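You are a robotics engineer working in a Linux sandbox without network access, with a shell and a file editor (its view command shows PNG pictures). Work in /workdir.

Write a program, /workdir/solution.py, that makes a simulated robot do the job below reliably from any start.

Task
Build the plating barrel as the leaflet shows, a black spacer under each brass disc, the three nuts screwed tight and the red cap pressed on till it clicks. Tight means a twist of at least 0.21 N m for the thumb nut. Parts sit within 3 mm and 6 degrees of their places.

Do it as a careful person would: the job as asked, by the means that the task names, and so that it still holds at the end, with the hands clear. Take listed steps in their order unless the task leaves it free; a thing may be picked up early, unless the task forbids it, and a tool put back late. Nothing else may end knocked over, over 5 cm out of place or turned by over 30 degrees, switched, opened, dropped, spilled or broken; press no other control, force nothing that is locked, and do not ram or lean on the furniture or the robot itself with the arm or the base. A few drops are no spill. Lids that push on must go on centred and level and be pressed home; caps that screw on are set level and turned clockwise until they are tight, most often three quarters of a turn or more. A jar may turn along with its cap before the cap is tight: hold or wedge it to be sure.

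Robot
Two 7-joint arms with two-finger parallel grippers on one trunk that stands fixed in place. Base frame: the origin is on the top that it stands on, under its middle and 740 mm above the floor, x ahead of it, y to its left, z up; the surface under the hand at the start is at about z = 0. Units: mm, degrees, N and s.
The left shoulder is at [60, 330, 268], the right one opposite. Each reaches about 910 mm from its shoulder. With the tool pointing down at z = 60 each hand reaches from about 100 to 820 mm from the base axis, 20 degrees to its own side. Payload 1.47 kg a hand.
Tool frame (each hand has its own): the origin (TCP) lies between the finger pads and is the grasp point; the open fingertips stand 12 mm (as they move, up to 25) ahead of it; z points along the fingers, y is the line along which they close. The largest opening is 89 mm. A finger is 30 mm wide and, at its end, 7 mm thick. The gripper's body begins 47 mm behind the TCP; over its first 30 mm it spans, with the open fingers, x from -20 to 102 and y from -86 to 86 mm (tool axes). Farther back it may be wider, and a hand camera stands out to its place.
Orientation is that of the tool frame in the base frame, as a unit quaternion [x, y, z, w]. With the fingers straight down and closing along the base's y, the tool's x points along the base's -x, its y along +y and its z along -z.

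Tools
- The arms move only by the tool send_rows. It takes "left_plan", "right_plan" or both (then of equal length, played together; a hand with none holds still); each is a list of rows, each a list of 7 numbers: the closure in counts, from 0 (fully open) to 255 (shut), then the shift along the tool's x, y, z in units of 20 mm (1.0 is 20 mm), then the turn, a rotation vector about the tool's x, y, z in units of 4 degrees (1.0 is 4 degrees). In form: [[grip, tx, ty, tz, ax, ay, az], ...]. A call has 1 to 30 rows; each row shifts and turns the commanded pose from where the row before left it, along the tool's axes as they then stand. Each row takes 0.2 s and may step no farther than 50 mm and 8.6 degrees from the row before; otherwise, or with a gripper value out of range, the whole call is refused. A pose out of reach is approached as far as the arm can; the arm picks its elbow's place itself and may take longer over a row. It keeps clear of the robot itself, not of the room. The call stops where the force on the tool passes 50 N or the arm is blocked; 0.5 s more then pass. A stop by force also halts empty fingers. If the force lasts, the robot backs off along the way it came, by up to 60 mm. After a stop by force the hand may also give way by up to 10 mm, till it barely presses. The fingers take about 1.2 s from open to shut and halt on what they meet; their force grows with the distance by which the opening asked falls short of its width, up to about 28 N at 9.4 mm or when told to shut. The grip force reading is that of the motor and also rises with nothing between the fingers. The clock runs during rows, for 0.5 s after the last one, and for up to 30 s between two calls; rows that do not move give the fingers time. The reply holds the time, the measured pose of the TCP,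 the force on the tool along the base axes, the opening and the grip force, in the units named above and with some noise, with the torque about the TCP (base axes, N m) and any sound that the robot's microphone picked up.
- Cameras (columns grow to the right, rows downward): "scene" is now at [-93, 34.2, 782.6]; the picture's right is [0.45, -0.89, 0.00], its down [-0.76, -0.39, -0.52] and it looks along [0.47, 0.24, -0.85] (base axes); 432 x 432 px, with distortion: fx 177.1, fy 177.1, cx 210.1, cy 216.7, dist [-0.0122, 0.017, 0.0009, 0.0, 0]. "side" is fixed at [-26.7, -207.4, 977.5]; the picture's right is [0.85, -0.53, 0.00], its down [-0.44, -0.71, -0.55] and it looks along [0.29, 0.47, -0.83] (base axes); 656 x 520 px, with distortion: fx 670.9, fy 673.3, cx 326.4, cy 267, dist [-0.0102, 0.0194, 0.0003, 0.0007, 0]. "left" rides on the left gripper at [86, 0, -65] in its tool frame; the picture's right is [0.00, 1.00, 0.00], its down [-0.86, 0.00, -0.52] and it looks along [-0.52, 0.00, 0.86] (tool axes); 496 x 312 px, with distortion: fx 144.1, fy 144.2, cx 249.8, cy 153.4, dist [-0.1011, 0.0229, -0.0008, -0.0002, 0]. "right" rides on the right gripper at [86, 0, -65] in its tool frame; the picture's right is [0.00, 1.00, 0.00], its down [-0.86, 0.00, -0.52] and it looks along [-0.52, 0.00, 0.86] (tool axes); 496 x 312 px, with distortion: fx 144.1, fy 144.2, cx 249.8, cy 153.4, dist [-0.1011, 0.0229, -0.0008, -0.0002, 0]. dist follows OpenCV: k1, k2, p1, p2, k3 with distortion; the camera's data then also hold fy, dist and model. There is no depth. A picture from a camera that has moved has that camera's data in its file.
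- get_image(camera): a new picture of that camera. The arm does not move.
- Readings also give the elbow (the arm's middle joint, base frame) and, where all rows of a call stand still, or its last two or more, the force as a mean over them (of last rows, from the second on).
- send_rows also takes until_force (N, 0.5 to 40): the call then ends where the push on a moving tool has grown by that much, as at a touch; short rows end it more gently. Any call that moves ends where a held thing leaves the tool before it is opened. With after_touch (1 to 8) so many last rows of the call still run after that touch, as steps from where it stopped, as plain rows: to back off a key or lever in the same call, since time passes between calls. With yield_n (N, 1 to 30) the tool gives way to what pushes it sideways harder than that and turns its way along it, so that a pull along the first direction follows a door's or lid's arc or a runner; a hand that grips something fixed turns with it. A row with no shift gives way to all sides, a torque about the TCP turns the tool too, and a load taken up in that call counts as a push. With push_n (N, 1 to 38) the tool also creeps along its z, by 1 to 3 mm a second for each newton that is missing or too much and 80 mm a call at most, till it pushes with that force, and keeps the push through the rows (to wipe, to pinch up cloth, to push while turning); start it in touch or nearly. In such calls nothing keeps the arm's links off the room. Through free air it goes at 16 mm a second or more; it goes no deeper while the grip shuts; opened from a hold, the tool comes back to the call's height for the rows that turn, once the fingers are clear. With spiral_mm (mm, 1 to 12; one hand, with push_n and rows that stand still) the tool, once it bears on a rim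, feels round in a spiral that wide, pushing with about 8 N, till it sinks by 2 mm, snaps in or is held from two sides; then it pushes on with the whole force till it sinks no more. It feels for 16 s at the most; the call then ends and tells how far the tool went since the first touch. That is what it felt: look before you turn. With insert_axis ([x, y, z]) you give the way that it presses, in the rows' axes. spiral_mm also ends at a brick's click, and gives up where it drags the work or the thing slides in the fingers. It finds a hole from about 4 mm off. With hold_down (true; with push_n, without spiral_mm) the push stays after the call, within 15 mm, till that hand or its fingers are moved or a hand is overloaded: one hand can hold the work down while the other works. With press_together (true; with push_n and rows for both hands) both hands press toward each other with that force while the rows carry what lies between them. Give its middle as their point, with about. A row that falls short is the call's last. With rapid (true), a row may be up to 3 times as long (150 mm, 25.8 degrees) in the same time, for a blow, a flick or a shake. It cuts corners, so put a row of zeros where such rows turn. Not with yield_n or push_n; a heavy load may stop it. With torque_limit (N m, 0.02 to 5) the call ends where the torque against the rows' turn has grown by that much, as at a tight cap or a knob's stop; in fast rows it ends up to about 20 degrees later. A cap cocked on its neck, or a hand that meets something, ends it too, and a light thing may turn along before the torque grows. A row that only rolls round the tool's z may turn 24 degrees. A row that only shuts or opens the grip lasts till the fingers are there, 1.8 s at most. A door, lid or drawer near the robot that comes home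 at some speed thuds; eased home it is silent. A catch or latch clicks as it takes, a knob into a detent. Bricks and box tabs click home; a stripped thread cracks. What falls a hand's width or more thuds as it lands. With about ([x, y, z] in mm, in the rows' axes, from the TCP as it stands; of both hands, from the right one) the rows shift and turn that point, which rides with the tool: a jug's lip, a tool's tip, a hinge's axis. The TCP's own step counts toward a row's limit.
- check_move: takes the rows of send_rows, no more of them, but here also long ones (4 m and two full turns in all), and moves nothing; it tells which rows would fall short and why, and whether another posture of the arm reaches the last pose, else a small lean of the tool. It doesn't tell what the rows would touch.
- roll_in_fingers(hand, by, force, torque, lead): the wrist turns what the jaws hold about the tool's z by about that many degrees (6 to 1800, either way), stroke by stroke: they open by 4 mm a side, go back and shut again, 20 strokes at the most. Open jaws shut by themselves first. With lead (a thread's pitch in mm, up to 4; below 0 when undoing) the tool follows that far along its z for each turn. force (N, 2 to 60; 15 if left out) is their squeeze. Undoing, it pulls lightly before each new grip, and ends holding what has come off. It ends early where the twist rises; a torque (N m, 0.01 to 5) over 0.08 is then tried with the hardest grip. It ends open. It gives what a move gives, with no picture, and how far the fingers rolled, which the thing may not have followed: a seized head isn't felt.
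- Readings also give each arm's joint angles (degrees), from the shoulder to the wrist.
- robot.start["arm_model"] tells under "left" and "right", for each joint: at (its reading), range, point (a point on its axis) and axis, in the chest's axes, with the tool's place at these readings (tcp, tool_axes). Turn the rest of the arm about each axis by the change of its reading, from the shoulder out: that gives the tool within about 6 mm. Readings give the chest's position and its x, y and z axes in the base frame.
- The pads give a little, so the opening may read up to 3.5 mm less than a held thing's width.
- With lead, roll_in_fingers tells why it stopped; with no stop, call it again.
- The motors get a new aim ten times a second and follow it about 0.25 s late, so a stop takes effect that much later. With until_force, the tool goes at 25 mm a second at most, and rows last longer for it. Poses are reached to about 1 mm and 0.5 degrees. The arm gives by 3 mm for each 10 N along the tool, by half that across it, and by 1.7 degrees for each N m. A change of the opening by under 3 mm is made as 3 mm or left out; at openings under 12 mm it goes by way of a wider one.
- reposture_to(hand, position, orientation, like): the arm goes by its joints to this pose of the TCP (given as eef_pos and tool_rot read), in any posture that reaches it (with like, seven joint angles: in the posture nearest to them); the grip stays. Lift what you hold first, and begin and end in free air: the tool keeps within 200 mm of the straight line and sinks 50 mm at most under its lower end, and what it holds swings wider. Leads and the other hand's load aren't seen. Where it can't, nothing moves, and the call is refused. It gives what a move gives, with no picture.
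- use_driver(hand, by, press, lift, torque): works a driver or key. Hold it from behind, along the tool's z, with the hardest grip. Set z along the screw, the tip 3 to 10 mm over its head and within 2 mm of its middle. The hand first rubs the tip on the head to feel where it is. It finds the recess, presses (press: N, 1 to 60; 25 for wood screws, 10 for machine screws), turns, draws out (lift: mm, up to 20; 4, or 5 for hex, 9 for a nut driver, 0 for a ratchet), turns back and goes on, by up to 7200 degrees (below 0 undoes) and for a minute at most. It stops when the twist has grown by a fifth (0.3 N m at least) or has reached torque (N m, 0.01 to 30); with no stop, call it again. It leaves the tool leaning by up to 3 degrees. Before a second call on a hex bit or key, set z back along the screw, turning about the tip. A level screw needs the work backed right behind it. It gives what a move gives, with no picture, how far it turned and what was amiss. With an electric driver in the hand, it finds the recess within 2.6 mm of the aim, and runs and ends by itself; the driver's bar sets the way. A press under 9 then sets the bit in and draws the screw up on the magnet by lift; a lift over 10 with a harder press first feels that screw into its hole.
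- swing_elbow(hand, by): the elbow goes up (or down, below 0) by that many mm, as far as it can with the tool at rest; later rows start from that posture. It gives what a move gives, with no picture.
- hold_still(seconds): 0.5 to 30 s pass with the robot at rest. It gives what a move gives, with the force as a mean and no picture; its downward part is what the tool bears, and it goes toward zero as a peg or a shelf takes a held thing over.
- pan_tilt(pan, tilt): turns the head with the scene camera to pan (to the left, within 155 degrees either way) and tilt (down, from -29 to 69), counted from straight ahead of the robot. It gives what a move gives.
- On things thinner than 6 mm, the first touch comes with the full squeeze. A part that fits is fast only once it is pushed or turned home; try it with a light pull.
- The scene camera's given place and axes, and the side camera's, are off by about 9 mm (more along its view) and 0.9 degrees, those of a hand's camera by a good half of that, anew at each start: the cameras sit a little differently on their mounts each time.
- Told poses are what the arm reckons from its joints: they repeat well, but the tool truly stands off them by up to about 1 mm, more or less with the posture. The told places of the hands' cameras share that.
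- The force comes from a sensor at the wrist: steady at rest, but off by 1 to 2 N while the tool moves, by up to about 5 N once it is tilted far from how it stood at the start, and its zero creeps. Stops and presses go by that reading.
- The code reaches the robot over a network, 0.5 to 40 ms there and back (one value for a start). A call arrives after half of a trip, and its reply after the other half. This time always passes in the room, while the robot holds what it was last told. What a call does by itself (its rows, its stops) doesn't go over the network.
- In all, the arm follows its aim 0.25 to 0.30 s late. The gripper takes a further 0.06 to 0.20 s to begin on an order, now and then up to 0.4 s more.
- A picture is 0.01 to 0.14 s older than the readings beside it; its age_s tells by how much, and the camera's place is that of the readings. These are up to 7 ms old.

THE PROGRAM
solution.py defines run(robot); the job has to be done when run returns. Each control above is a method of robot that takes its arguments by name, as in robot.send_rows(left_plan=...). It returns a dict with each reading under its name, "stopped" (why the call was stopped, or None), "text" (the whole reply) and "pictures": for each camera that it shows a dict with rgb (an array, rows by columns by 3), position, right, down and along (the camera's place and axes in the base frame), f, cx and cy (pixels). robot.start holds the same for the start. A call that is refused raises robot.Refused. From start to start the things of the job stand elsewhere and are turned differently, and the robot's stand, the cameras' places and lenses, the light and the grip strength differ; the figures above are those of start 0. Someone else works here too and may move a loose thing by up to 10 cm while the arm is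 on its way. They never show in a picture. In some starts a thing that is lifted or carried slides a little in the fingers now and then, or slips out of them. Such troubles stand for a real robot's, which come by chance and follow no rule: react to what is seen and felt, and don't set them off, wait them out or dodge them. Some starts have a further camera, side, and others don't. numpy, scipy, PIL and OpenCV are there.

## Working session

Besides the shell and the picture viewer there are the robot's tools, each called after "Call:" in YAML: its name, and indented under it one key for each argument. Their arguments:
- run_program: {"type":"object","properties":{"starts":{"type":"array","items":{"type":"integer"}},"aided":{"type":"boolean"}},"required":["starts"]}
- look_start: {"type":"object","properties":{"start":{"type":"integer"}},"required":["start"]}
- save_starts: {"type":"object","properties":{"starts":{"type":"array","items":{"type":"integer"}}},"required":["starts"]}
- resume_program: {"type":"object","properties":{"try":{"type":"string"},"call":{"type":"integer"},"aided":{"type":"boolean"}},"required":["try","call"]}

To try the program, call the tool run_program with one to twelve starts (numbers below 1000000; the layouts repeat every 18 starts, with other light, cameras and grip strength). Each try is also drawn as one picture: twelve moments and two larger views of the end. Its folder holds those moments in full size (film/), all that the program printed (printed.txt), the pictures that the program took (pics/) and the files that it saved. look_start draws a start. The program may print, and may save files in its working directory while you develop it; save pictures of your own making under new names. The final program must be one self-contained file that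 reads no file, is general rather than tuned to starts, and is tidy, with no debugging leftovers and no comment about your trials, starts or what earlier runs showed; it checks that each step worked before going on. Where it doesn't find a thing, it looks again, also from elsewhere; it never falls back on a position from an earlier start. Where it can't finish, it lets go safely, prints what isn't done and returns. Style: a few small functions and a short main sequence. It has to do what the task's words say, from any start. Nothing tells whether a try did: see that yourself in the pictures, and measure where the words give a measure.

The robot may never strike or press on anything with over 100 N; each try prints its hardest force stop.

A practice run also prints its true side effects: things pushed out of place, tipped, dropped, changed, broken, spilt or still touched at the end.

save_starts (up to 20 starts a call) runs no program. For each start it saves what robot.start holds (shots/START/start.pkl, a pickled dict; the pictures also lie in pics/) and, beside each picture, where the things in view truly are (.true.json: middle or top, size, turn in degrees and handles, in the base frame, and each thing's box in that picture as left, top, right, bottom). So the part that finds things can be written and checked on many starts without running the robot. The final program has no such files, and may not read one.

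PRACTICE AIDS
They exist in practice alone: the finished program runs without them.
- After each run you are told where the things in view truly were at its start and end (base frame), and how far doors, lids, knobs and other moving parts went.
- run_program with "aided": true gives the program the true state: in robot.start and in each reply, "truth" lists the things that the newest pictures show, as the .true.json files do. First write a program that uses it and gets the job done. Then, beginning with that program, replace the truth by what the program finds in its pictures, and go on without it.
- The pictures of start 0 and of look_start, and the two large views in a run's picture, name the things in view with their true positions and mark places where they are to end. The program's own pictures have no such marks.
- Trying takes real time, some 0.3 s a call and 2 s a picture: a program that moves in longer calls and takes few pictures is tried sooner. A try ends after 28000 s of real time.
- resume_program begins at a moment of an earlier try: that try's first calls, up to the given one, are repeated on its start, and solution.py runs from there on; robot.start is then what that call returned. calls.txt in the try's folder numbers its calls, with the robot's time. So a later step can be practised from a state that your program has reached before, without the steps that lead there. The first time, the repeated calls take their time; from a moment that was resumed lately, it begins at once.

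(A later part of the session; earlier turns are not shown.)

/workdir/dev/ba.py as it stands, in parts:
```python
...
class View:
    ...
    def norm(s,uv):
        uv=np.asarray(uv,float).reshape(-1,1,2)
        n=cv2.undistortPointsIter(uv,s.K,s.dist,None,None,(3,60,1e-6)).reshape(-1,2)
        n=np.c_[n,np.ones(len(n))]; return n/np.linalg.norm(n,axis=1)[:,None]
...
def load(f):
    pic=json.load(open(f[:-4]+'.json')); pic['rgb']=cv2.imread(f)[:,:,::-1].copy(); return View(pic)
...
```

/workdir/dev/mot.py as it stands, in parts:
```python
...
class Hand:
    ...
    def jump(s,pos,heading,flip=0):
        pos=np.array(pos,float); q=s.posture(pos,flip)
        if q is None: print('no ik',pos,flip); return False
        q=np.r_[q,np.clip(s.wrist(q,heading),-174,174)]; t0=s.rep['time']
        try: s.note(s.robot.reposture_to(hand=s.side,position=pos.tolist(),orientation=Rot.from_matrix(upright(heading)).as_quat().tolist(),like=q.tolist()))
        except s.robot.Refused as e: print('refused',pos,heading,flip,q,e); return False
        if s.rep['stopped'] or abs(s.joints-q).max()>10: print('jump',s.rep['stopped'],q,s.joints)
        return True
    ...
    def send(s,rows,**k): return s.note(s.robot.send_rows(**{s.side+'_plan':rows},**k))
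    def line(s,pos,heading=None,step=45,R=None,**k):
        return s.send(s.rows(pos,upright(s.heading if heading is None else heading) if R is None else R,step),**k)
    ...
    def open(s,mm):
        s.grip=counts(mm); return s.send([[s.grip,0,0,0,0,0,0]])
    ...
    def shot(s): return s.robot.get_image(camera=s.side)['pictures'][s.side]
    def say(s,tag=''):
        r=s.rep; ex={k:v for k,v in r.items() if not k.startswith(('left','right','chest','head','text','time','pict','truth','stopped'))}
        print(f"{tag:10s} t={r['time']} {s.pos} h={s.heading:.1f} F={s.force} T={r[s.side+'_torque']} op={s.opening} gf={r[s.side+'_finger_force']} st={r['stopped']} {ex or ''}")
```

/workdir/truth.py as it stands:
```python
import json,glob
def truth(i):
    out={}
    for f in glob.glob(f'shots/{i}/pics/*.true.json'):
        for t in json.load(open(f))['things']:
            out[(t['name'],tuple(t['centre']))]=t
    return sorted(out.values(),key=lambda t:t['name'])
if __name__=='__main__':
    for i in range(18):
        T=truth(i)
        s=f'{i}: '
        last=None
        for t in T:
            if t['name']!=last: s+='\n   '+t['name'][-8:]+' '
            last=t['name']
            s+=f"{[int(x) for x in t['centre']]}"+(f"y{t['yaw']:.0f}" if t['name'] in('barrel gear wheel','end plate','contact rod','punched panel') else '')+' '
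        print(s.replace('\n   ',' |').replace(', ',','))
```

```bash
cd /workdir; cat dev/ba.py dev/geo.py dev/mk.py; cat solution.py
```

```text
import numpy as np, cv2, pickle, json, glob
from scipy.spatial.transform import Rotation as Rot
from scipy.optimize import least_squares
class View:
    def __init__(s,pic):
        s.rgb=pic['rgb']; s.p0=np.array(pic['position'],float)
        s.R0=Rot.from_matrix(np.array([pic['right'],pic['down'],pic['along']],float).T).as_matrix()
        s.K=np.array([[pic['f'],0,pic['cx']],[0,pic['fy'],pic['cy']],[0,0,1.]]); s.dist=np.array(pic['dist'],float)
        s.set(np.zeros(6))
    def set(s,x):
        s.R=s.R0@Rot.from_rotvec(np.radians(x[3:6])).as_matrix(); s.p=s.p0+s.R0@x[:3]
    def proj(s,P):
        P=np.asarray(P,float); c=(P-s.p)@s.R; z=np.maximum(c[...,2],1e-3); x=c[...,0]/z; y=c[...,1]/z
        r2=np.minimum(x*x+y*y,25); k1,k2,p1,p2,k3=s.dist; d=1+r2*(k1+r2*(k2+r2*k3))
        u=x*d+2*p1*x*y+p2*(r2+2*x*x); v=y*d+p1*(r2+2*y*y)+2*p2*x*y
        return np.stack([s.K[0,0]*u+s.K[0,2],s.K[1,1]*v+s.K[1,2]],-1)
    def norm(s,uv):
        uv=np.asarray(uv,float).reshape(-1,1,2)
        n=cv2.undistortPointsIter(uv,s.K,s.dist,None,None,(3,60,1e-6)).reshape(-1,2)
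        n=np.c_[n,np.ones(len(n))]; return n/np.linalg.norm(n,axis=1)[:,None]
    def rays(s,uv): return s.norm(uv)@s.R.T
    def onz(s,uv,z):
        d=s.rays(uv); return s.p+d*((z-s.p[2])/d[:,2])[:,None]
    def top(s,c,z,half,res):
        g=np.arange(-half,half+1e-6,res); X,Y=np.meshgrid(g+c[0],c[1]-g)
        uv=s.proj(np.stack([X,Y,np.full_like(X,z)],-1)).astype(np.float32)
        return cv2.remap(s.rgb,uv[...,0],uv[...,1],cv2.INTER_CUBIC)
def load(f):
    pic=json.load(open(f[:-4]+'.json')); pic['rgb']=cv2.imread(f)[:,:,::-1].copy(); return View(pic)
def feats(v):
    g=cv2.cvtColor(v.rgb,cv2.COLOR_RGB2GRAY)
    m=np.full(g.shape,255,np.uint8); m[175:]=0
    kp,de=cv2.SIFT_create(contrastThreshold=0.01,enable_precise_upscale=True).detectAndCompute(g,m)
    return np.array([k.pt for k in kp]),de,np.array([k.size for k in kp])
def calibrate(V,verbose=True):
    F=[feats(v) for v in V]; N=[v.norm(f[0]) for v,f in zip(V,F)]
    I=[];J=[];A=[];B=[]
    bf=cv2.BFMatcher()
    for i in range(len(V)):
        for j in range(i):
            if np.linalg.norm(V[i].p0-V[j].p0)<25: continue
            for a,b in bf.knnMatch(F[i][1],F[j][1],k=2):
                if a.distance<0.7*b.distance and max(F[i][2][a.queryIdx],F[j][2][a.trainIdx])<10:
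                    I.append(i);J.append(j);A.append(N[i][a.queryIdx]);B.append(N[j][a.trainIdx])
    I,J,A,B=map(np.array,(I,J,A,B))
    def geom(x):
        for v in V: v.set(x)
        R=np.array([v.R for v in V]); p=np.array([v.p for v in V])
        a=np.einsum('nij,nj->ni',R[I],A); b=np.einsum('nij,nj->ni',R[J],B); t=p[J]-p[I]
        return a,b,t,p
    def res(x):
        a,b,t,p=geom(x); t=t/np.linalg.norm(t,axis=1)[:,None]
        na=np.cross(t,a); nb=np.cross(t,b)
        return 144*np.sum(na*b,1)/np.sqrt(np.sum(na*na,1)+np.sum(nb*nb,1))
    x=np.zeros(6)
    for sc in (3,1,0.3):
        r=least_squares(lambda x:np.r_[res(x),x[:3]/30],x,loss='cauchy',f_scale=sc); x=r.x
    e=res(x); ok=abs(e)<0.6
    a,b,t,p=geom(x); n=np.cross(a,b); s=np.sum(np.cross(t,b)*n,1)/np.sum(n*n,1); P=p[I]+a*s[:,None]
    ok&=(np.linalg.norm(n,axis=1)>0.15)&(s>0)
    cov=np.linalg.inv(r.jac.T@r.jac)*0.2**2
    if verbose: print('matches',len(e),ok.sum(),'med',np.median(abs(e)).round(3),'x',x.round(2),'sd',np.sqrt(np.diag(cov)).round(2),'tool',(V[0].R0@x[:3]).round(2))
    return x,P[ok]
if __name__=='__main__':
    for side,runs in (('left',['002']),('left',['003']),('left',['002','003']),('right',['002'])):
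        V=[load(f) for r in runs for f in sorted(glob.glob(f'/workdir/runs/{r}_start0/pics/*_{side}.png'))]
        x,P=calibrate(V)
        z=P[:,2]; h,b=np.histogram(z,np.arange(-10,30,1)); print(h)
import sys; sys.path.insert(0,'/workdir/dev')
from ba import *
from scipy.ndimage import map_coordinates, gaussian_filter
np.set_printoptions(suppress=True,precision=2,linewidth=160)
def ring(c,r,z,n=48,a0=0):
    a=np.linspace(0,2*np.pi,n,endpoint=False)+a0; u=np.c_[np.cos(a),np.sin(a),0*a]
    return np.array([c[0],c[1],z])+r*u, np.c_[-u[:,1],u[:,0],0*a]
def find(v,ch,P,T,sign,reach=2.0):
    uv=v.proj(P); t=v.proj(P+0.1*T)-uv; t/=np.linalg.norm(t,axis=1)[:,None]; n=np.c_[-t[:,1],t[:,0]]
    s=np.arange(-reach-.5,reach+.51,.125); q=uv[:,None]+s[None,:,None]*n[:,None]
    pr=map_coordinates(ch,[q[...,1],q[...,0]],order=3,mode='nearest')
    g=(pr[:,8:]-pr[:,:-8]); g=g*np.reshape(sign,(-1,1)) if np.any(sign) else abs(g); s=s[4:-4]
    k=g.argmax(1); w=g.max(1); ok=(k>0)&(k<len(s)-1)&(w>0)
    return uv+s[k][:,None]*n,n,w*ok
def grey(v): return gaussian_filter(v.rgb.astype(float).mean(2),0.5)
def circle(v,ch,c,r,z,sign,fitr=True,reach=2):
    th=np.array([c[0],c[1],r],float)
    for it in range(4):
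        P,T=ring(th,th[2],z); q,n,w=find(v,ch,P,T,sign,reach); ok=w>0.2*np.median(w)
        f=lambda t:np.r_[np.sum((v.proj(ring(t,t[2],z)[0])-q)*n,1)[ok],(t[2]-r)*(0 if fitr else 30)]
        o=least_squares(f,th,loss='cauchy',f_scale=0.3); th=o.x
    return th,np.median(abs(o.fun))
def shots(run):
    S=pickle.load(open(glob.glob(f'/workdir/runs/{run}_*/shots.pkl')[0],'rb')); return [View(s['pic']) for s in S],S
import sys,cv2,numpy as np
# usage: mk.py out scale cols [crop x0,y0,x1,y1 or -] files...
out=sys.argv[1]; sc=float(sys.argv[2]); cols=int(sys.argv[3]); crop=sys.argv[4]; files=sys.argv[5:]
ims=[]
for f in files:
    im=cv2.imread(f)
    if crop!='-':
        x0,y0,x1,y1=map(int,crop.split(',')); im=im[y0:y1,x0:x1]
    im=cv2.resize(im,None,fx=sc,fy=sc,interpolation=cv2.INTER_CUBIC if sc>1 else cv2.INTER_AREA)
    cv2.putText(im,f.split('/')[-1][:-4],(4,14),0,0.5,(0,255,255),1)
    ims.append(im)
h=max(i.shape[0] for i in ims); w=max(i.shape[1] for i in ims)
ims=[cv2.copyMakeBorder(i,0,h-i.shape[0],0,w-i.shape[1],0) for i in ims]
while len(ims)%cols: ims.append(np.zeros_like(ims[0]))
cv2.imwrite(out,np.vstack([np.hstack(ims[i:i+cols]) for i in range(0,len(ims),cols)]))
import sys,re; sys.path.insert(0,'/workdir/dev')
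from mot import *
def run(robot):
    L=Hand(robot,'left'); R=Hand(robot,'right')
    R.jump([350,-450,300],-90)
    az=45; S=np.array([60,330,0.])
    def probe(z,h):
        p0=S+200*unit(az)+[0,0,z]; Rh=upright(h)
        d=L.rot.T@(p0-L.pos); rows=[[L.grip,*(d/20).tolist(),0,0,0]]
        st=(L.rot.T@(-4*unit(az))/20).tolist(); rows+=[[L.grip,*st,0,0,0]]*29
        t=robot.check_move(left_plan=rows)['text']; m=re.search(r'\(row (\d+): ([^;]*); short by ([\d.]+)',t)
        return f"{200-4*(int(m[1])-1)+float(m[3]):.0f}{'B' if 'body' in m[2] else 'J'}" if m else 'ok'
    for flip in (0,1,-1):
        L.jump([340,380,260],120,flip)
        for rel in (90,77,103,45,20,135,180,-135,-90,-77,-103,-45):
            if not L.jump(S+200*unit(az)+[0,0,200],az+rel,flip): continue
            for op in ((14,50) if abs(rel)==90 else (14,)):
                if abs(L.opening-op)>3: L.open(op)
                print(flip,rel,op,L.joints,[probe(z,az+rel) for z in (25,105,120,160,200,250)])
        L.jump([340,380,260],120,flip)
```

View /workdir/start0/pics/000_side.png

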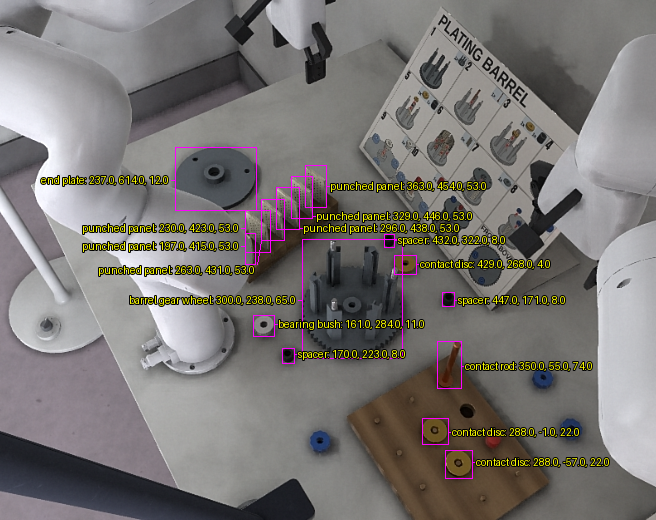

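```bash
cd /workdir; python -c "
from truth import *
for t in truth(0): print(t)
"; ls view runs/004_start0 runs/004_start0/pics | head -100; python truth.py
```

```text
{'name': 'barrel gear wheel', 'centre': [300.0, 238.0, 65.0], 'size': [162.0, 161.0, 131.0], 'yaw': -91.0, 'tilt': 0, 'foot_top_z': [0.0, 131.0], 'box': [1, 28, 167, 120]}
{'name': 'bearing bush', 'centre': [161.0, 284.0, 11.0], 'size': [32.0, 32.0, 22.0], 'yaw': -16.0, 'tilt': 0, 'foot_top_z': [0.0, 22.0], 'box': [101, -23, 131, 10]}
{'name': 'contact disc', 'centre': [429.0, 268.0, 4.0], 'size': [36.0, 36.0, 8.0], 'yaw': -123.0, 'tilt': 0, 'foot_top_z': [0.0, 8.0], 'box': [150, 125, 165, 138]}
{'name': 'contact disc', 'centre': [288.0, -1.0, 22.0], 'size': [36.0, 36.0, 8.0], 'yaw': -90.0, 'tilt': 0, 'foot_top_z': [18.0, 26.0], 'box': [-13, 61, 29, 86]}
{'name': 'contact disc', 'centre': [288.0, -57.0, 22.0], 'size': [36.0, 36.0, 8.0], 'yaw': -90.0, 'tilt': 0, 'foot_top_z': [18.0, 26.0], 'box': [-63, 54, -6, 83]}
{'name': 'contact rod', 'centre': [350.0, 55.0, 74.0], 'size': [24.0, 24.0, 131.0], 'yaw': -90.0, 'tilt': 0, 'foot_top_z': [9.0, 140.0], 'box': [-61, 93, 73, 123]}
{'name': 'end plate', 'centre': [237.0, 614.0, 12.0], 'size': [152.0, 152.0, 24.0], 'yaw': 161.0, 'tilt': 0, 'foot_top_z': [0.0, 24.0], 'box': [257, -6, 335, 85]}
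{'name': 'punched panel', 'centre': [197.0, 415.0, 53.0], 'size': [48.0, 5.0, 90.0], 'yaw': -77.0, 'tilt': 0, 'foot_top_z': [8.0, 98.0], 'box': [156, -8, 204, 24]}
{'name': 'punched panel', 'centre': [230.0, 423.0, 53.0], 'size': [48.0, 5.0, 90.0], 'yaw': -77.0, 'tilt': 0, 'foot_top_z': [8.0, 98.0], 'box': [168, 22, 211, 45]}
{'name': 'punched panel', 'centre': [263.0, 431.0, 53.0], 'size': [48.0, 5.0, 90.0], 'yaw': -77.0, 'tilt': 0, 'foot_top_z': [8.0, 98.0], 'box': [177, 48, 217, 64]}
{'name': 'punched panel', 'centre': [296.0, 438.0, 53.0], 'size': [48.0, 5.0, 90.0], 'yaw': -77.0, 'tilt': 0, 'foot_top_z': [8.0, 98.0], 'box': [186, 71, 221, 82]}
{'name': 'punched panel', 'centre': [329.0, 446.0, 53.0], 'size': [48.0, 5.0, 90.0], 'yaw': -77.0, 'tilt': 0, 'foot_top_z': [8.0, 98.0], 'box': [194, 88, 227, 102]}
{'name': 'punched panel', 'centre': [363.0, 454.0, 53.0], 'size': [48.0, 5.0, 90.0], 'yaw': -77.0, 'tilt': 0, 'foot_top_z': [8.0, 98.0], 'box': [201, 104, 231, 120]}
{'name': 'spacer', 'centre': [432.0, 322.0, 8.0], 'size': [18.0, 18.0, 16.0], 'yaw': -93.0, 'tilt': 0, 'foot_top_z': [0.0, 16.0], 'box': [171, 128, 180, 137]}
{'name': 'spacer', 'centre': [447.0, 171.0, 8.0], 'size': [18.0, 18.0, 16.0], 'yaw': 116.0, 'tilt': 0, 'foot_top_z': [0.0, 16.0], 'box': [122, 135, 132, 142]}
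{'name': 'spacer', 'centre': [170.0, 223.0, 8.0], 'size': [18.0, 18.0, 16.0], 'yaw': -7.0, 'tilt': 0, 'foot_top_z': [0.0, 16.0], 'box': [77, -8, 101, 14]}
runs/004_start0:
calls.txt
film
film.png
pics
printed.txt
shots.pkl
solution.py

runs/004_start0/pics:
000_left.json
000_left.png
000_right.json
000_right.png
000_scene.json
000_scene.png
000_side.json
000_side.png
006_left.json
006_left.png
009_left.json
009_left.png
013_left.json
013_left.png
016_left.json
016_left.png
019_left.json
019_left.png
023_left.json
023_left.png
026_left.json
026_left.png
030_left.json
030_left.png
033_left.json
033_left.png
036_left.json
036_left.png
040_left.json
040_left.png
043_left.json
043_left.png
047_left.json
047_left.png
050_left.json
050_left.png
053_left.json
053_left.png
057_left.json
057_left.png
060_left.json
060_left.png
068_left.json
068_left.png
071_left.json
071_left.png
078_left.json
078_left.png
081_left.json
081_left.png
085_left.json
085_left.png
089_left.json
089_left.png
093_left.json
093_left.png
101_left.json
101_left.png
104_left.json
104_left.png
110_left.json
110_left.png
113_left.json
113_left.png
119_left.json
119_left.png
122_left.json
122_left.png

view:
a.png
b.png
hand0.png
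hand1.png
hand2.png
leaf0.png
side0.png
side1.png
side2.png
side3.png
side4.png
0:  |ar wheel [300,238,65]y-91  |ing bush [161,284,11]  |act disc [429,268,4] [288,-1,22] [288,-57,22]  |tact rod [350,55,74]y-90  |nd plate [237,614,12]y161  |ed panel [197,415,53]y-77 [230,423,53]y-77 [263,431,53]y-77 [296,438,53]y-77 [329,446,53]y-77 [363,454,53]y-77  |spacer [432,322,8] [447,171,8] [170,223,8] 
1:  |ar wheel [316,316,65]y-81  |ing bush [448,141,11]  |act disc [181,243,4] [299,107,22] [302,51,22]  |tact rod [358,166,74]y-87  |nd plate [168,697,12]y-6  |ed panel [112,481,53]y-69 [144,493,53]y-69 [176,506,53]y-69 [207,518,53]y-69 [239,530,53]y-69 [271,542,53]y-69  |spacer [131,199,8] [183,294,8] [196,337,8] 
2:  |ar wheel [308,171,65]y-89  |ing bush [425,112,11]  |act disc [163,238,4] [146,60,4] [317,-156,22]  |tact rod [387,-49,74]y-94  |nd plate [328,487,12]y26  |ed panel [230,310,53]y-90 [264,310,53]y-90 [298,310,53]y-90 [332,310,53]y-90 [366,310,53]y-90 [400,310,53]y-90  |spacer [410,58,8] [192,36,8] [175,159,8] 
3:  |ar wheel [278,36,65]y-88  |ing bush [498,-182,11]  |act disc [465,-294,4] [147,-177,4] [409,31,4]  |tact rod [380,-170,74]y-101  |nd plate [317,432,12]y-47  |ed panel [190,251,53]y-107 [222,241,53]y-107 [255,231,53]y-107 [287,221,53]y-107 [320,211,53]y-107 [352,201,53]y-107  |spacer [396,-33,8] [163,44,8] [236,-256,26] 
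4:  |ar wheel [290,40,65]y-90  |ing bush [94,-33,11]  |act disc [421,-45,4] [459,-311,4] [308,-248,22]  |tact rod [374,-138,74]y-92  |nd plate [273,399,12]y63  |ed panel [172,209,53]y-84 [206,212,53]y-84 [240,216,53]y-84 [274,220,53]y-84 [308,223,53]y-84 [341,227,53]y-84  |spacer [131,39,8] [184,-26,8] [246,-246,26] 
5:  |ar wheel [259,144,65]y44  |ing bush [417,104,11]  |act disc [406,229,4] [144,-7,4] [309,-157,22]  |tact rod [366,-42,74]y-88  |nd plate [331,494,12]y36  |ed panel [196,330,53]y-90 [230,330,53]y-90 [264,330,53]y-90 [298,330,53]y-90 [332,330,53]y-90 [366,330,53]y-90  |spacer [437,-52,8] [244,-104,26] [247,-160,26] 
6:  |ar wheel [245,95,65]y-93  |ing bush [391,-84,11]  |act disc [423,-180,4] [256,-145,22] [383,15,4]  |tact rod [318,-89,74]y-91  |nd plate [360,472,12]y-62  |ed panel [181,251,53]y-86 [215,253,53]y-86 [249,256,53]y-86 [282,258,53]y-86 [316,261,53]y-86 [350,264,53]y-86  |spacer [104,-81,8] [101,145,8] [97,-224,8] 
7:  |ar wheel [194,47,65]y119  |ing bush [150,-221,11]  |act disc [414,-18,4] [476,-247,4] [461,-310,4]  |tact rod [363,-121,74]y-93  |nd plate [364,376,12]y57  |ed panel [244,208,53]y-87 [278,209,53]y-87 [312,211,53]y-87 [345,213,53]y-87 [379,215,53]y-87 [413,217,53]y-87  |spacer [425,-156,8] [152,-127,8] [426,-94,8] 
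8:  |ar wheel [280,144,65]y6  |ing bush [310,-84,17]  |act disc [142,157,4] [250,-99,22] [263,-153,22]  |tact rod [297,-29,74]y-76  |nd plate [508,462,12]y-44  |ed panel [231,290,53]y-86 [265,293,53]y-86 [299,295,53]y-86 [333,298,53]y-86 [367,300,53]y-86 [401,303,53]y-86  |spacer [423,-45,8] [439,-143,8] [428,47,8] 
9:  |ar wheel [241,252,65]y95  |ing bush [335,127,11]  |act disc [151,94,4] [432,128,4] [380,219,4]  |tact rod [352,52,74]y-90  |nd plate [310,610,12]y-114  |ed panel [180,413,53]y-84 [213,416,53]y-84 [247,420,53]y-84 [281,423,53]y-84 [315,427,53]y-84 [349,430,53]y-84  |spacer [443,82,8] [137,36,8] [229,-61,26] 
10:  |ar wheel [308,235,65]y-92  |ing bush [439,153,11]  |act disc [159,245,4] [174,119,4] [437,59,4]  |tact rod [367,74,74]y-90  |nd plate [416,629,12]y-86  |ed panel [176,397,53]y-73 [208,407,53]y-73 [241,417,53]y-73 [273,427,53]y-73 [306,437,53]y-73 [338,447,53]y-73  |spacer [472,-37,8] [142,172,8] [324,-187,8] 
11:  |ar wheel [223,48,65]y1  |ing bush [429,81,11]  |act disc [475,-230,4] [350,-52,4] [305,-238,22]  |tact rod [367,-126,74]y-90  |nd plate [322,412,12]y-78  |ed panel [266,217,53]y-92 [300,215,53]y-92 [334,214,53]y-92 [368,212,53]y-92 [402,211,53]y-92 [436,210,53]y-92  |spacer [432,-63,8] [352,-389,8] [149,-248,8] 
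12:  |ar wheel [33,153,65]y94  |ing bush [543,-149,11]  |act disc [369,147,4] [120,8,4] [391,82,4]  |tact rod [317,-26,74]y-90  |nd plate [311,514,12]y-11  |ed panel [208,257,53]y-55 [236,277,53]y-55 [264,296,53]y-55 [292,315,53]y-55 [320,334,53]y-55 [348,354,53]y-55  |spacer [270,112,8] [276,67,8] [242,186,8] 
13:  |ar wheel [211,-166,65]y89  |ing bush [427,-113,11]  |act disc [145,-489,4] [433,-330,4] [363,-243,4]  |tact rod [360,-334,74]y-92  |nd plate [465,174,12]y-179  |ed panel [136,39,53]y-110 [168,27,53]y-110 [200,16,53]y-110 [232,4,53]y-110 [264,-8,53]y-110 [296,-19,53]y-110  |spacer [407,-62,8] [361,-119,8] [396,-176,8] 
14:  |ar wheel [293,-160,65]y-91  |ing bush [437,-123,11]  |act disc [147,-118,4] [285,-411,22] [292,-467,22]  |tact rod [340,-348,74]y-83  |nd plate [249,203,12]y112  |ed panel [121,-22,53]y-88 [155,-21,53]y-88 [189,-19,53]y-88 [223,-18,53]y-88 [257,-17,53]y-88 [291,-16,53]y-88  |spacer [429,-78,8] [140,-249,8] [238,-271,8] 
15:  |ar wheel [264,252,65]y-106  |ing bush [525,31,11]  |act disc [305,42,22] [145,9,4] [457,-63,4]  |tact rod [367,42,74]y-90  |nd plate [232,612,12]y126  |ed panel [217,425,53]y-93 [251,424,53]y-93 [285,422,53]y-93 [319,420,53]y-93 [352,418,53]y-93 [386,417,53]y-93  |spacer [134,188,8] [426,269,8] [387,135,8] 
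16:  |ar wheel [290,40,65]y-90  |ing bush [123,-43,11]  |act disc [438,45,4] [301,-184,22] [302,-240,22]  |tact rod [363,-128,74]y-90  |nd plate [381,394,12]y70  |ed panel [143,225,53]y-93 [177,224,53]y-93 [211,222,53]y-93 [245,221,53]y-93 [279,219,53]y-93 [313,218,53]y-93  |spacer [346,145,8] [164,90,8] [155,-235,8] 
17:  |ar wheel [227,263,65]y-2  |ing bush [285,125,11]  |act disc [262,46,22] [94,214,4] [252,-65,22]  |tact rod [324,41,74]y-95  |nd plate [195,626,12]y15  |ed panel [210,429,53]y-91 [244,429,53]y-91 [278,429,53]y-91 [312,428,53]y-91 [346,428,53]y-91 [380,428,53]y-91  |spacer [336,246,8] [181,132,8] [86,152,8] 
```

View /workdir/view/leaf0.png

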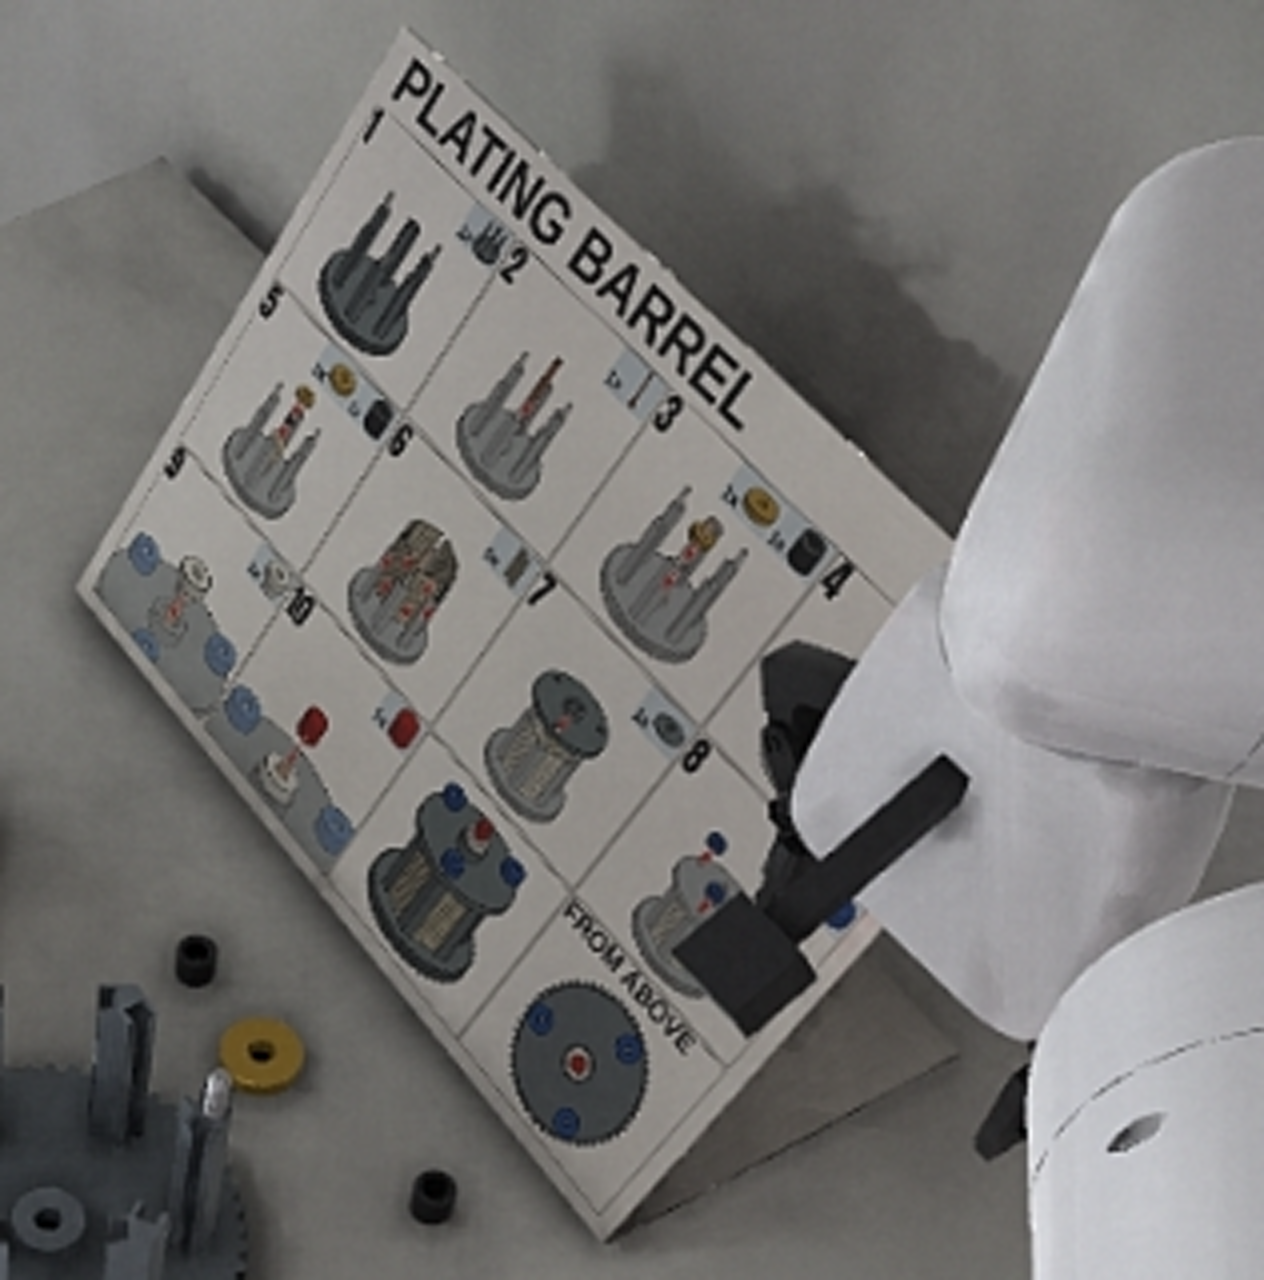

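```bash
cd /workdir; cat runs/004_start0/solution.py; cat runs/004_start0/printed.txt | head -60; ls runs/003_start0/pics | head -80
```

```text
import numpy as np, pickle, time, os, sys
from scipy.spatial.transform import Rotation as Rot
def down(yaw=0., tilt=0.):
    # yaw about base z; tilt about tool y
    return Rot.from_euler('z',yaw,degrees=True)*Rot.from_quat([0,1,0,0])*Rot.from_euler('y',tilt,degrees=True)
class Arm:
    def __init__(s,robot,side):
        s.r=robot; s.side=side; s.grip=0; s.upd(robot.start)
    def upd(s,rep):
        s.rep=rep
        s.p=np.array(rep[s.side+'_eef_pos'],float); s.R=Rot.from_quat(rep[s.side+'_tool_rot'])
    def rows(s,p,R,step=40,dstep=8):
        p=np.array(p,float); rv=(s.R.inv()*R).as_rotvec()
        n=int(max(1,np.ceil(np.linalg.norm(p-s.p)/step),np.ceil(np.degrees(np.linalg.norm(rv))/dstep)))
        out=[]; Rc=s.R
        for i in range(n):
            d=Rc.inv().apply((p-s.p)/n)
            out.append([s.grip,*(d/20),*(np.degrees(rv)/n/4)])
            Rc=Rc*Rot.from_rotvec(rv/n)
        return [[float(x) for x in r] for r in out]
    def send(s,rows,**k):
        rep=s.r.send_rows(**{s.side+'_plan':rows},**k); s.upd(rep); return rep
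    def go(s,p,R=None,step=40,**k):
        R=s.R if R is None else R
        rows=s.rows(p,R,step)
        for i in range(0,len(rows),30):
            rep=s.send(rows[i:i+30],**k)
            if rep['stopped']: print('stopped',rep['stopped']); break
        return rep
    def close(s,g):
        s.grip=g
        return s.send([[g,0,0,0,0,0,0]])
    def shot(s,name=None):
        rep=s.r.get_image(camera=s.side)
        return rep
def run(robot):
    L=Arm(robot,'left'); R=Arm(robot,'right')
    shots=[]
    def snap(a,tag):
        a.send([[a.grip,0,0,0,0,0,0]])
        rep=a.shot(); shots.append(dict(tag=tag,pic=rep['pictures'][a.side],rep=a.rep)); print('snap',len(shots)-1,tag,a.p,a.R.as_quat().round(3))
    def cam(a,c,yaw,tilt,tag):
        Rt=down(yaw,tilt); a.go(np.array(c)-Rt.apply([86,0,-65]),Rt); snap(a,tag)
    R.go([400,-300,350],down())
    W=np.array([300,238,0.])
    L.go([350,300,260],down(-45))
    for yaw in (-45,-90,-135,-180,-225,-270,-315):
        cam(L,W+[0,0,225],yaw,0,'wheel')
        L.go(W+[0,0,165],down(yaw)); snap(L,'wheel')
    for yaw in (-270,-180,-90):
        cam(L,W+[0,0,340],yaw,0,'wheel')
    # side views of the wheel
    L.go([330,100,300],down(-90))
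    L.go([330,60,300],down(-180))
    L.go([300,60,300],down(-270))
    cam(L,[250,70,130],-290,-30,'side')
    cam(L,[240,40,90],-290,-45,'side')
    L.go([260,60,300],down(-270))
    L.go([300,-30,300],down(-90))
    cam(L,[288,-30,130],-90,0,'tray')
    cam(L,[288,-1,120],-90,0,'tray')
    cam(L,[350,-57,125],-90,0,'tray')
    L.go([350,-100,300],down(-90))
    cam(L,[470,-100,110],-90,0,'nut')
    cam(L,[470,-60,80+20],-90,0,'nut')
    L.go([470,-150,300],down(-90))
    L.go([350,300,300],down(-90))
    L.go([237,614,250],down(-90))
    for yaw in (0,-90,-180):
        L.go([237,614,160],down(yaw))
        cam(L,[237,614,180],yaw,0,'plate')
        L.go([237,614,60],down(yaw)); snap(L,'plate')
        L.go([237,614,160],down(yaw))
    pickle.dump(shots,open('shots.pkl','wb'))
snap 0 wheel [360.2 176.1 161.2] [ 0.384  0.923 -0.004  0.003]
snap 1 wheel [300.  238.1 165. ] [ 0.383  0.924 -0.001  0.   ]
snap 2 wheel [299.6 151.8 160.2] [ 0.706  0.708  0.002 -0.003]
snap 3 wheel [300.3 238.2 164.1] [ 0.707  0.708 -0.001  0.001]
snap 4 wheel [239.7 177.  160.3] [ 0.924  0.383 -0.001  0.   ]
snap 5 wheel [299.9 238.8 164.9] [ 0.924  0.383 -0.001 -0.001]
snap 6 wheel [213.9 237.8 159.7] [1.    0.001 0.002 0.002]
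snap 7 wheel [300.  236.8 164.9] [ 1.    -0.003 -0.001 -0.003]
snap 8 wheel [239.6 299.7 160.2] [ 0.924 -0.382  0.     0.002]
snap 9 wheel [299.5 237.4 164.6] [ 0.924 -0.382  0.001 -0.001]
snap 10 wheel [300.2 324.1 159.8] [ 0.707 -0.707 -0.001 -0.001]
snap 11 wheel [299.3 237.7 165.6] [ 0.707 -0.707 -0.001 -0.001]
snap 12 wheel [361.3 298.7 159.8] [-0.382  0.924 -0.001 -0.001]
snap 13 wheel [299.9 238.6 165. ] [-0.382  0.924 -0.001 -0.001]
snap 14 wheel [299.6 323.7 275.1] [-0.707  0.708 -0.001  0.002]
snap 15 wheel [214.5 237.3 274.7] [ 1.     0.002 -0.003  0.002]
snap 16 wheel [299.9 152.4 275.4] [0.707 0.707 0.002 0.   ]
snap 17 side [286.9 170.2 117.1] [-0.553  0.792  0.148  0.212]
snap 18 side [276.5 140.2 104.3] [-0.53   0.756  0.219  0.315]
snap 19 tray [ 287.8 -116.5   65.4] [ 0.707  0.707 -0.001  0.001]
snap 20 tray [287.6 -86.8  55. ] [ 0.707  0.707  0.    -0.001]
snap 21 tray [ 330.6 -124.    58.9] [ 0.707  0.707 -0.001  0.002]
snap 22 nut [ 353.6 -102.7  289. ] [ 0.705  0.71  -0.001 -0.002]
snap 23 nut [ 372.5 -108.5  246. ] [ 0.705  0.71  -0.001  0.002]
snap 24 plate [303.6 436.7 245.6] [ 0.48   0.877  0.001 -0.001]
snap 25 plate [302.2 439.6 242.7] [ 0.469  0.883  0.001 -0.002]
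snap 26 plate [294.  455.8 236.4] [ 0.426  0.905  0.001 -0.01 ]
snap 27 plate [294.  455.8 236.4] [ 0.43   0.903  0.001 -0.01 ]
snap 28 plate [292.7 456.3 238.3] [ 0.438  0.899  0.003 -0.014]
snap 29 plate [292.7 456.3 238.4] [ 0.438  0.899  0.003 -0.014]
000_left.json
000_left.png
000_right.json
000_right.png
000_scene.json
000_scene.png
000_side.json
000_side.png
051_left.json
051_left.png
054_left.json
054_left.png
056_left.json
056_left.png
058_left.json
058_left.png
063_left.json
063_left.png
065_left.json
065_left.png
068_left.json
068_left.png
070_left.json
070_left.png
072_left.json
072_left.png
073_side.json
073_side.png
```

```bash
cd /workdir; python dev/mk.py view/a.png 1.6 2 - runs/003_start0/pics/063_left.png runs/003_start0/pics/065_left.png runs/003_start0/pics/068_left.png runs/003_start0/pics/072_left.png; python dev/mk.py view/b.png 1.6 2 - runs/004_start0/pics/009_left.png runs/004_start0/pics/006_left.png runs/004_start0/pics/068_left.png runs/004_start0/pics/071_left.png
```

```text
(no output)
```

View /workdir/view/a.png

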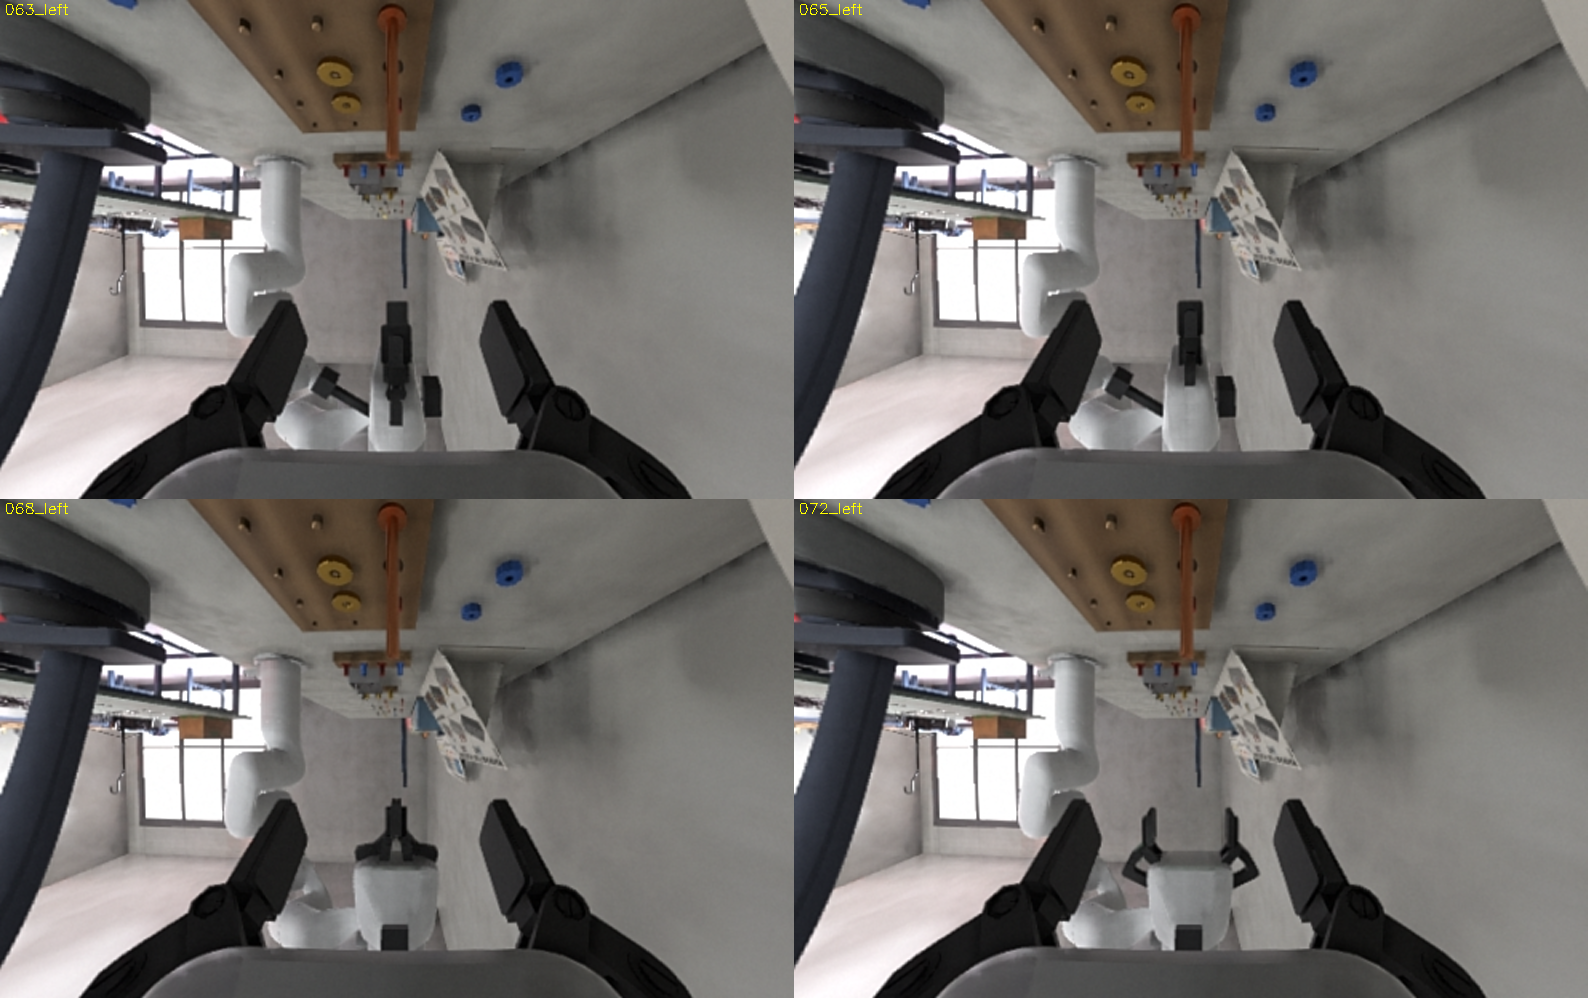

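View /workdir/view/b.png

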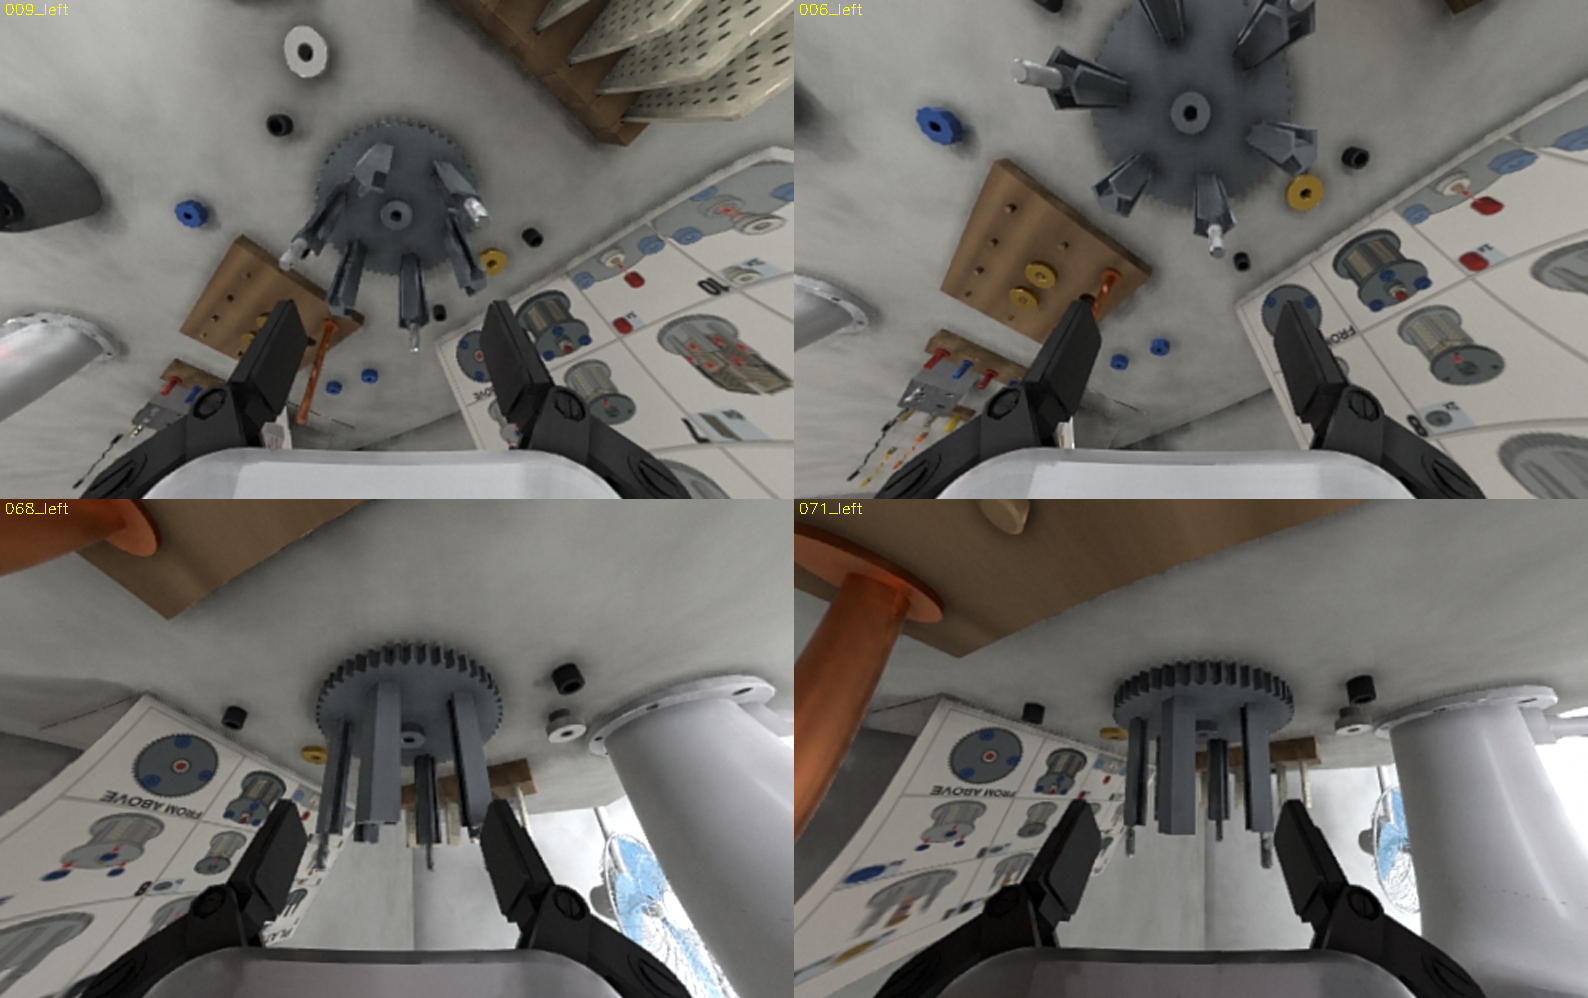

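```bash
cd /workdir; cat > dev/exp.py <<'E'
import sys,pickle; sys.path.insert(0,'/workdir/dev')
from mot import *
def hands(robot,start=0,grips=(0,0)):
    if 'arm_model' not in robot.start:
        s0=pickle.load(open(f'/workdir/shots/{start}/start.pkl','rb'))
        robot.start['arm_model']=s0['arm_model']; robot.start.setdefault('chest position',s0['chest position'])
    L,R=Hand(robot,'left'),Hand(robot,'right'); L.grip,R.grip=grips
    return L,R
def P(x,y,z): return np.array([x,y,z],float)
def to(h,p,heading=None,step=45,**k):
    h.line(p,heading,step,**k)
def fine(h,p,heading):
    for i in range(2):
        h.line(p,heading,20); 
        if np.linalg.norm(h.pos-p)<0.4: break
def side(robot): robot.get_image(camera='side')
def shut(h): h.grip=255; h.send([[255,0,0,0,0,0,0]])
E
cat > solution.py <<'E'
import sys; sys.path.insert(0,'/workdir/dev')
from exp import *
def run(robot):
    L,R=hands(robot)
    R.jump([350,-250,300],-90)
    W=P(300,238,0)
    L.jump([350,300,300],90); L.jump([350,55,260],90); L.open(40)
    L.line(P(350,55,180),90); L.shot(); L.line(P(350,55,138),90); L.say('at rod'); L.shot()
    shut(L); L.say('shut'); L.shot()
    L.line(P(350,55,280),90); L.say('lifted'); L.shot()
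    L.jump(W+[0,0,280],90); L.say('over'); L.shot()
    L.line(W+[0,0,165],90); L.say('near'); L.shot()
    L.line(W+[0,0,135],90,step=3,until_force=8); L.say('down'); L.shot(); side(robot)
    L.open(40); L.say('open'); L.shot()
    L.line(W+[0,0,200],90); L.shot()
    # spacer
    L.jump([170,223,200],45); L.line(P(170,223,60),45); L.shot()
    L.line(P(170,223,27),45,step=10,until_force=8); L.say('at spacer'); L.shot(); shut(L); L.say('shut'); L.shot()
    L.line(P(170,223,200),45); L.jump(W+[0,0,200],90); L.say('over'); L.shot()
    L.line(W+[0,0,182],90); L.shot()
    L.line(W+[0,0,150],90,step=3,until_force=6); L.say('thread'); L.shot()
    L.line(W+[0,0,90],90,step=5,until_force=6); L.say('down'); L.shot(); side(robot)
    L.open(30); L.say('open'); L.shot(); L.line(W+[0,0,200],90); L.shot(); side(robot)
E
```

```text
(no output)
```

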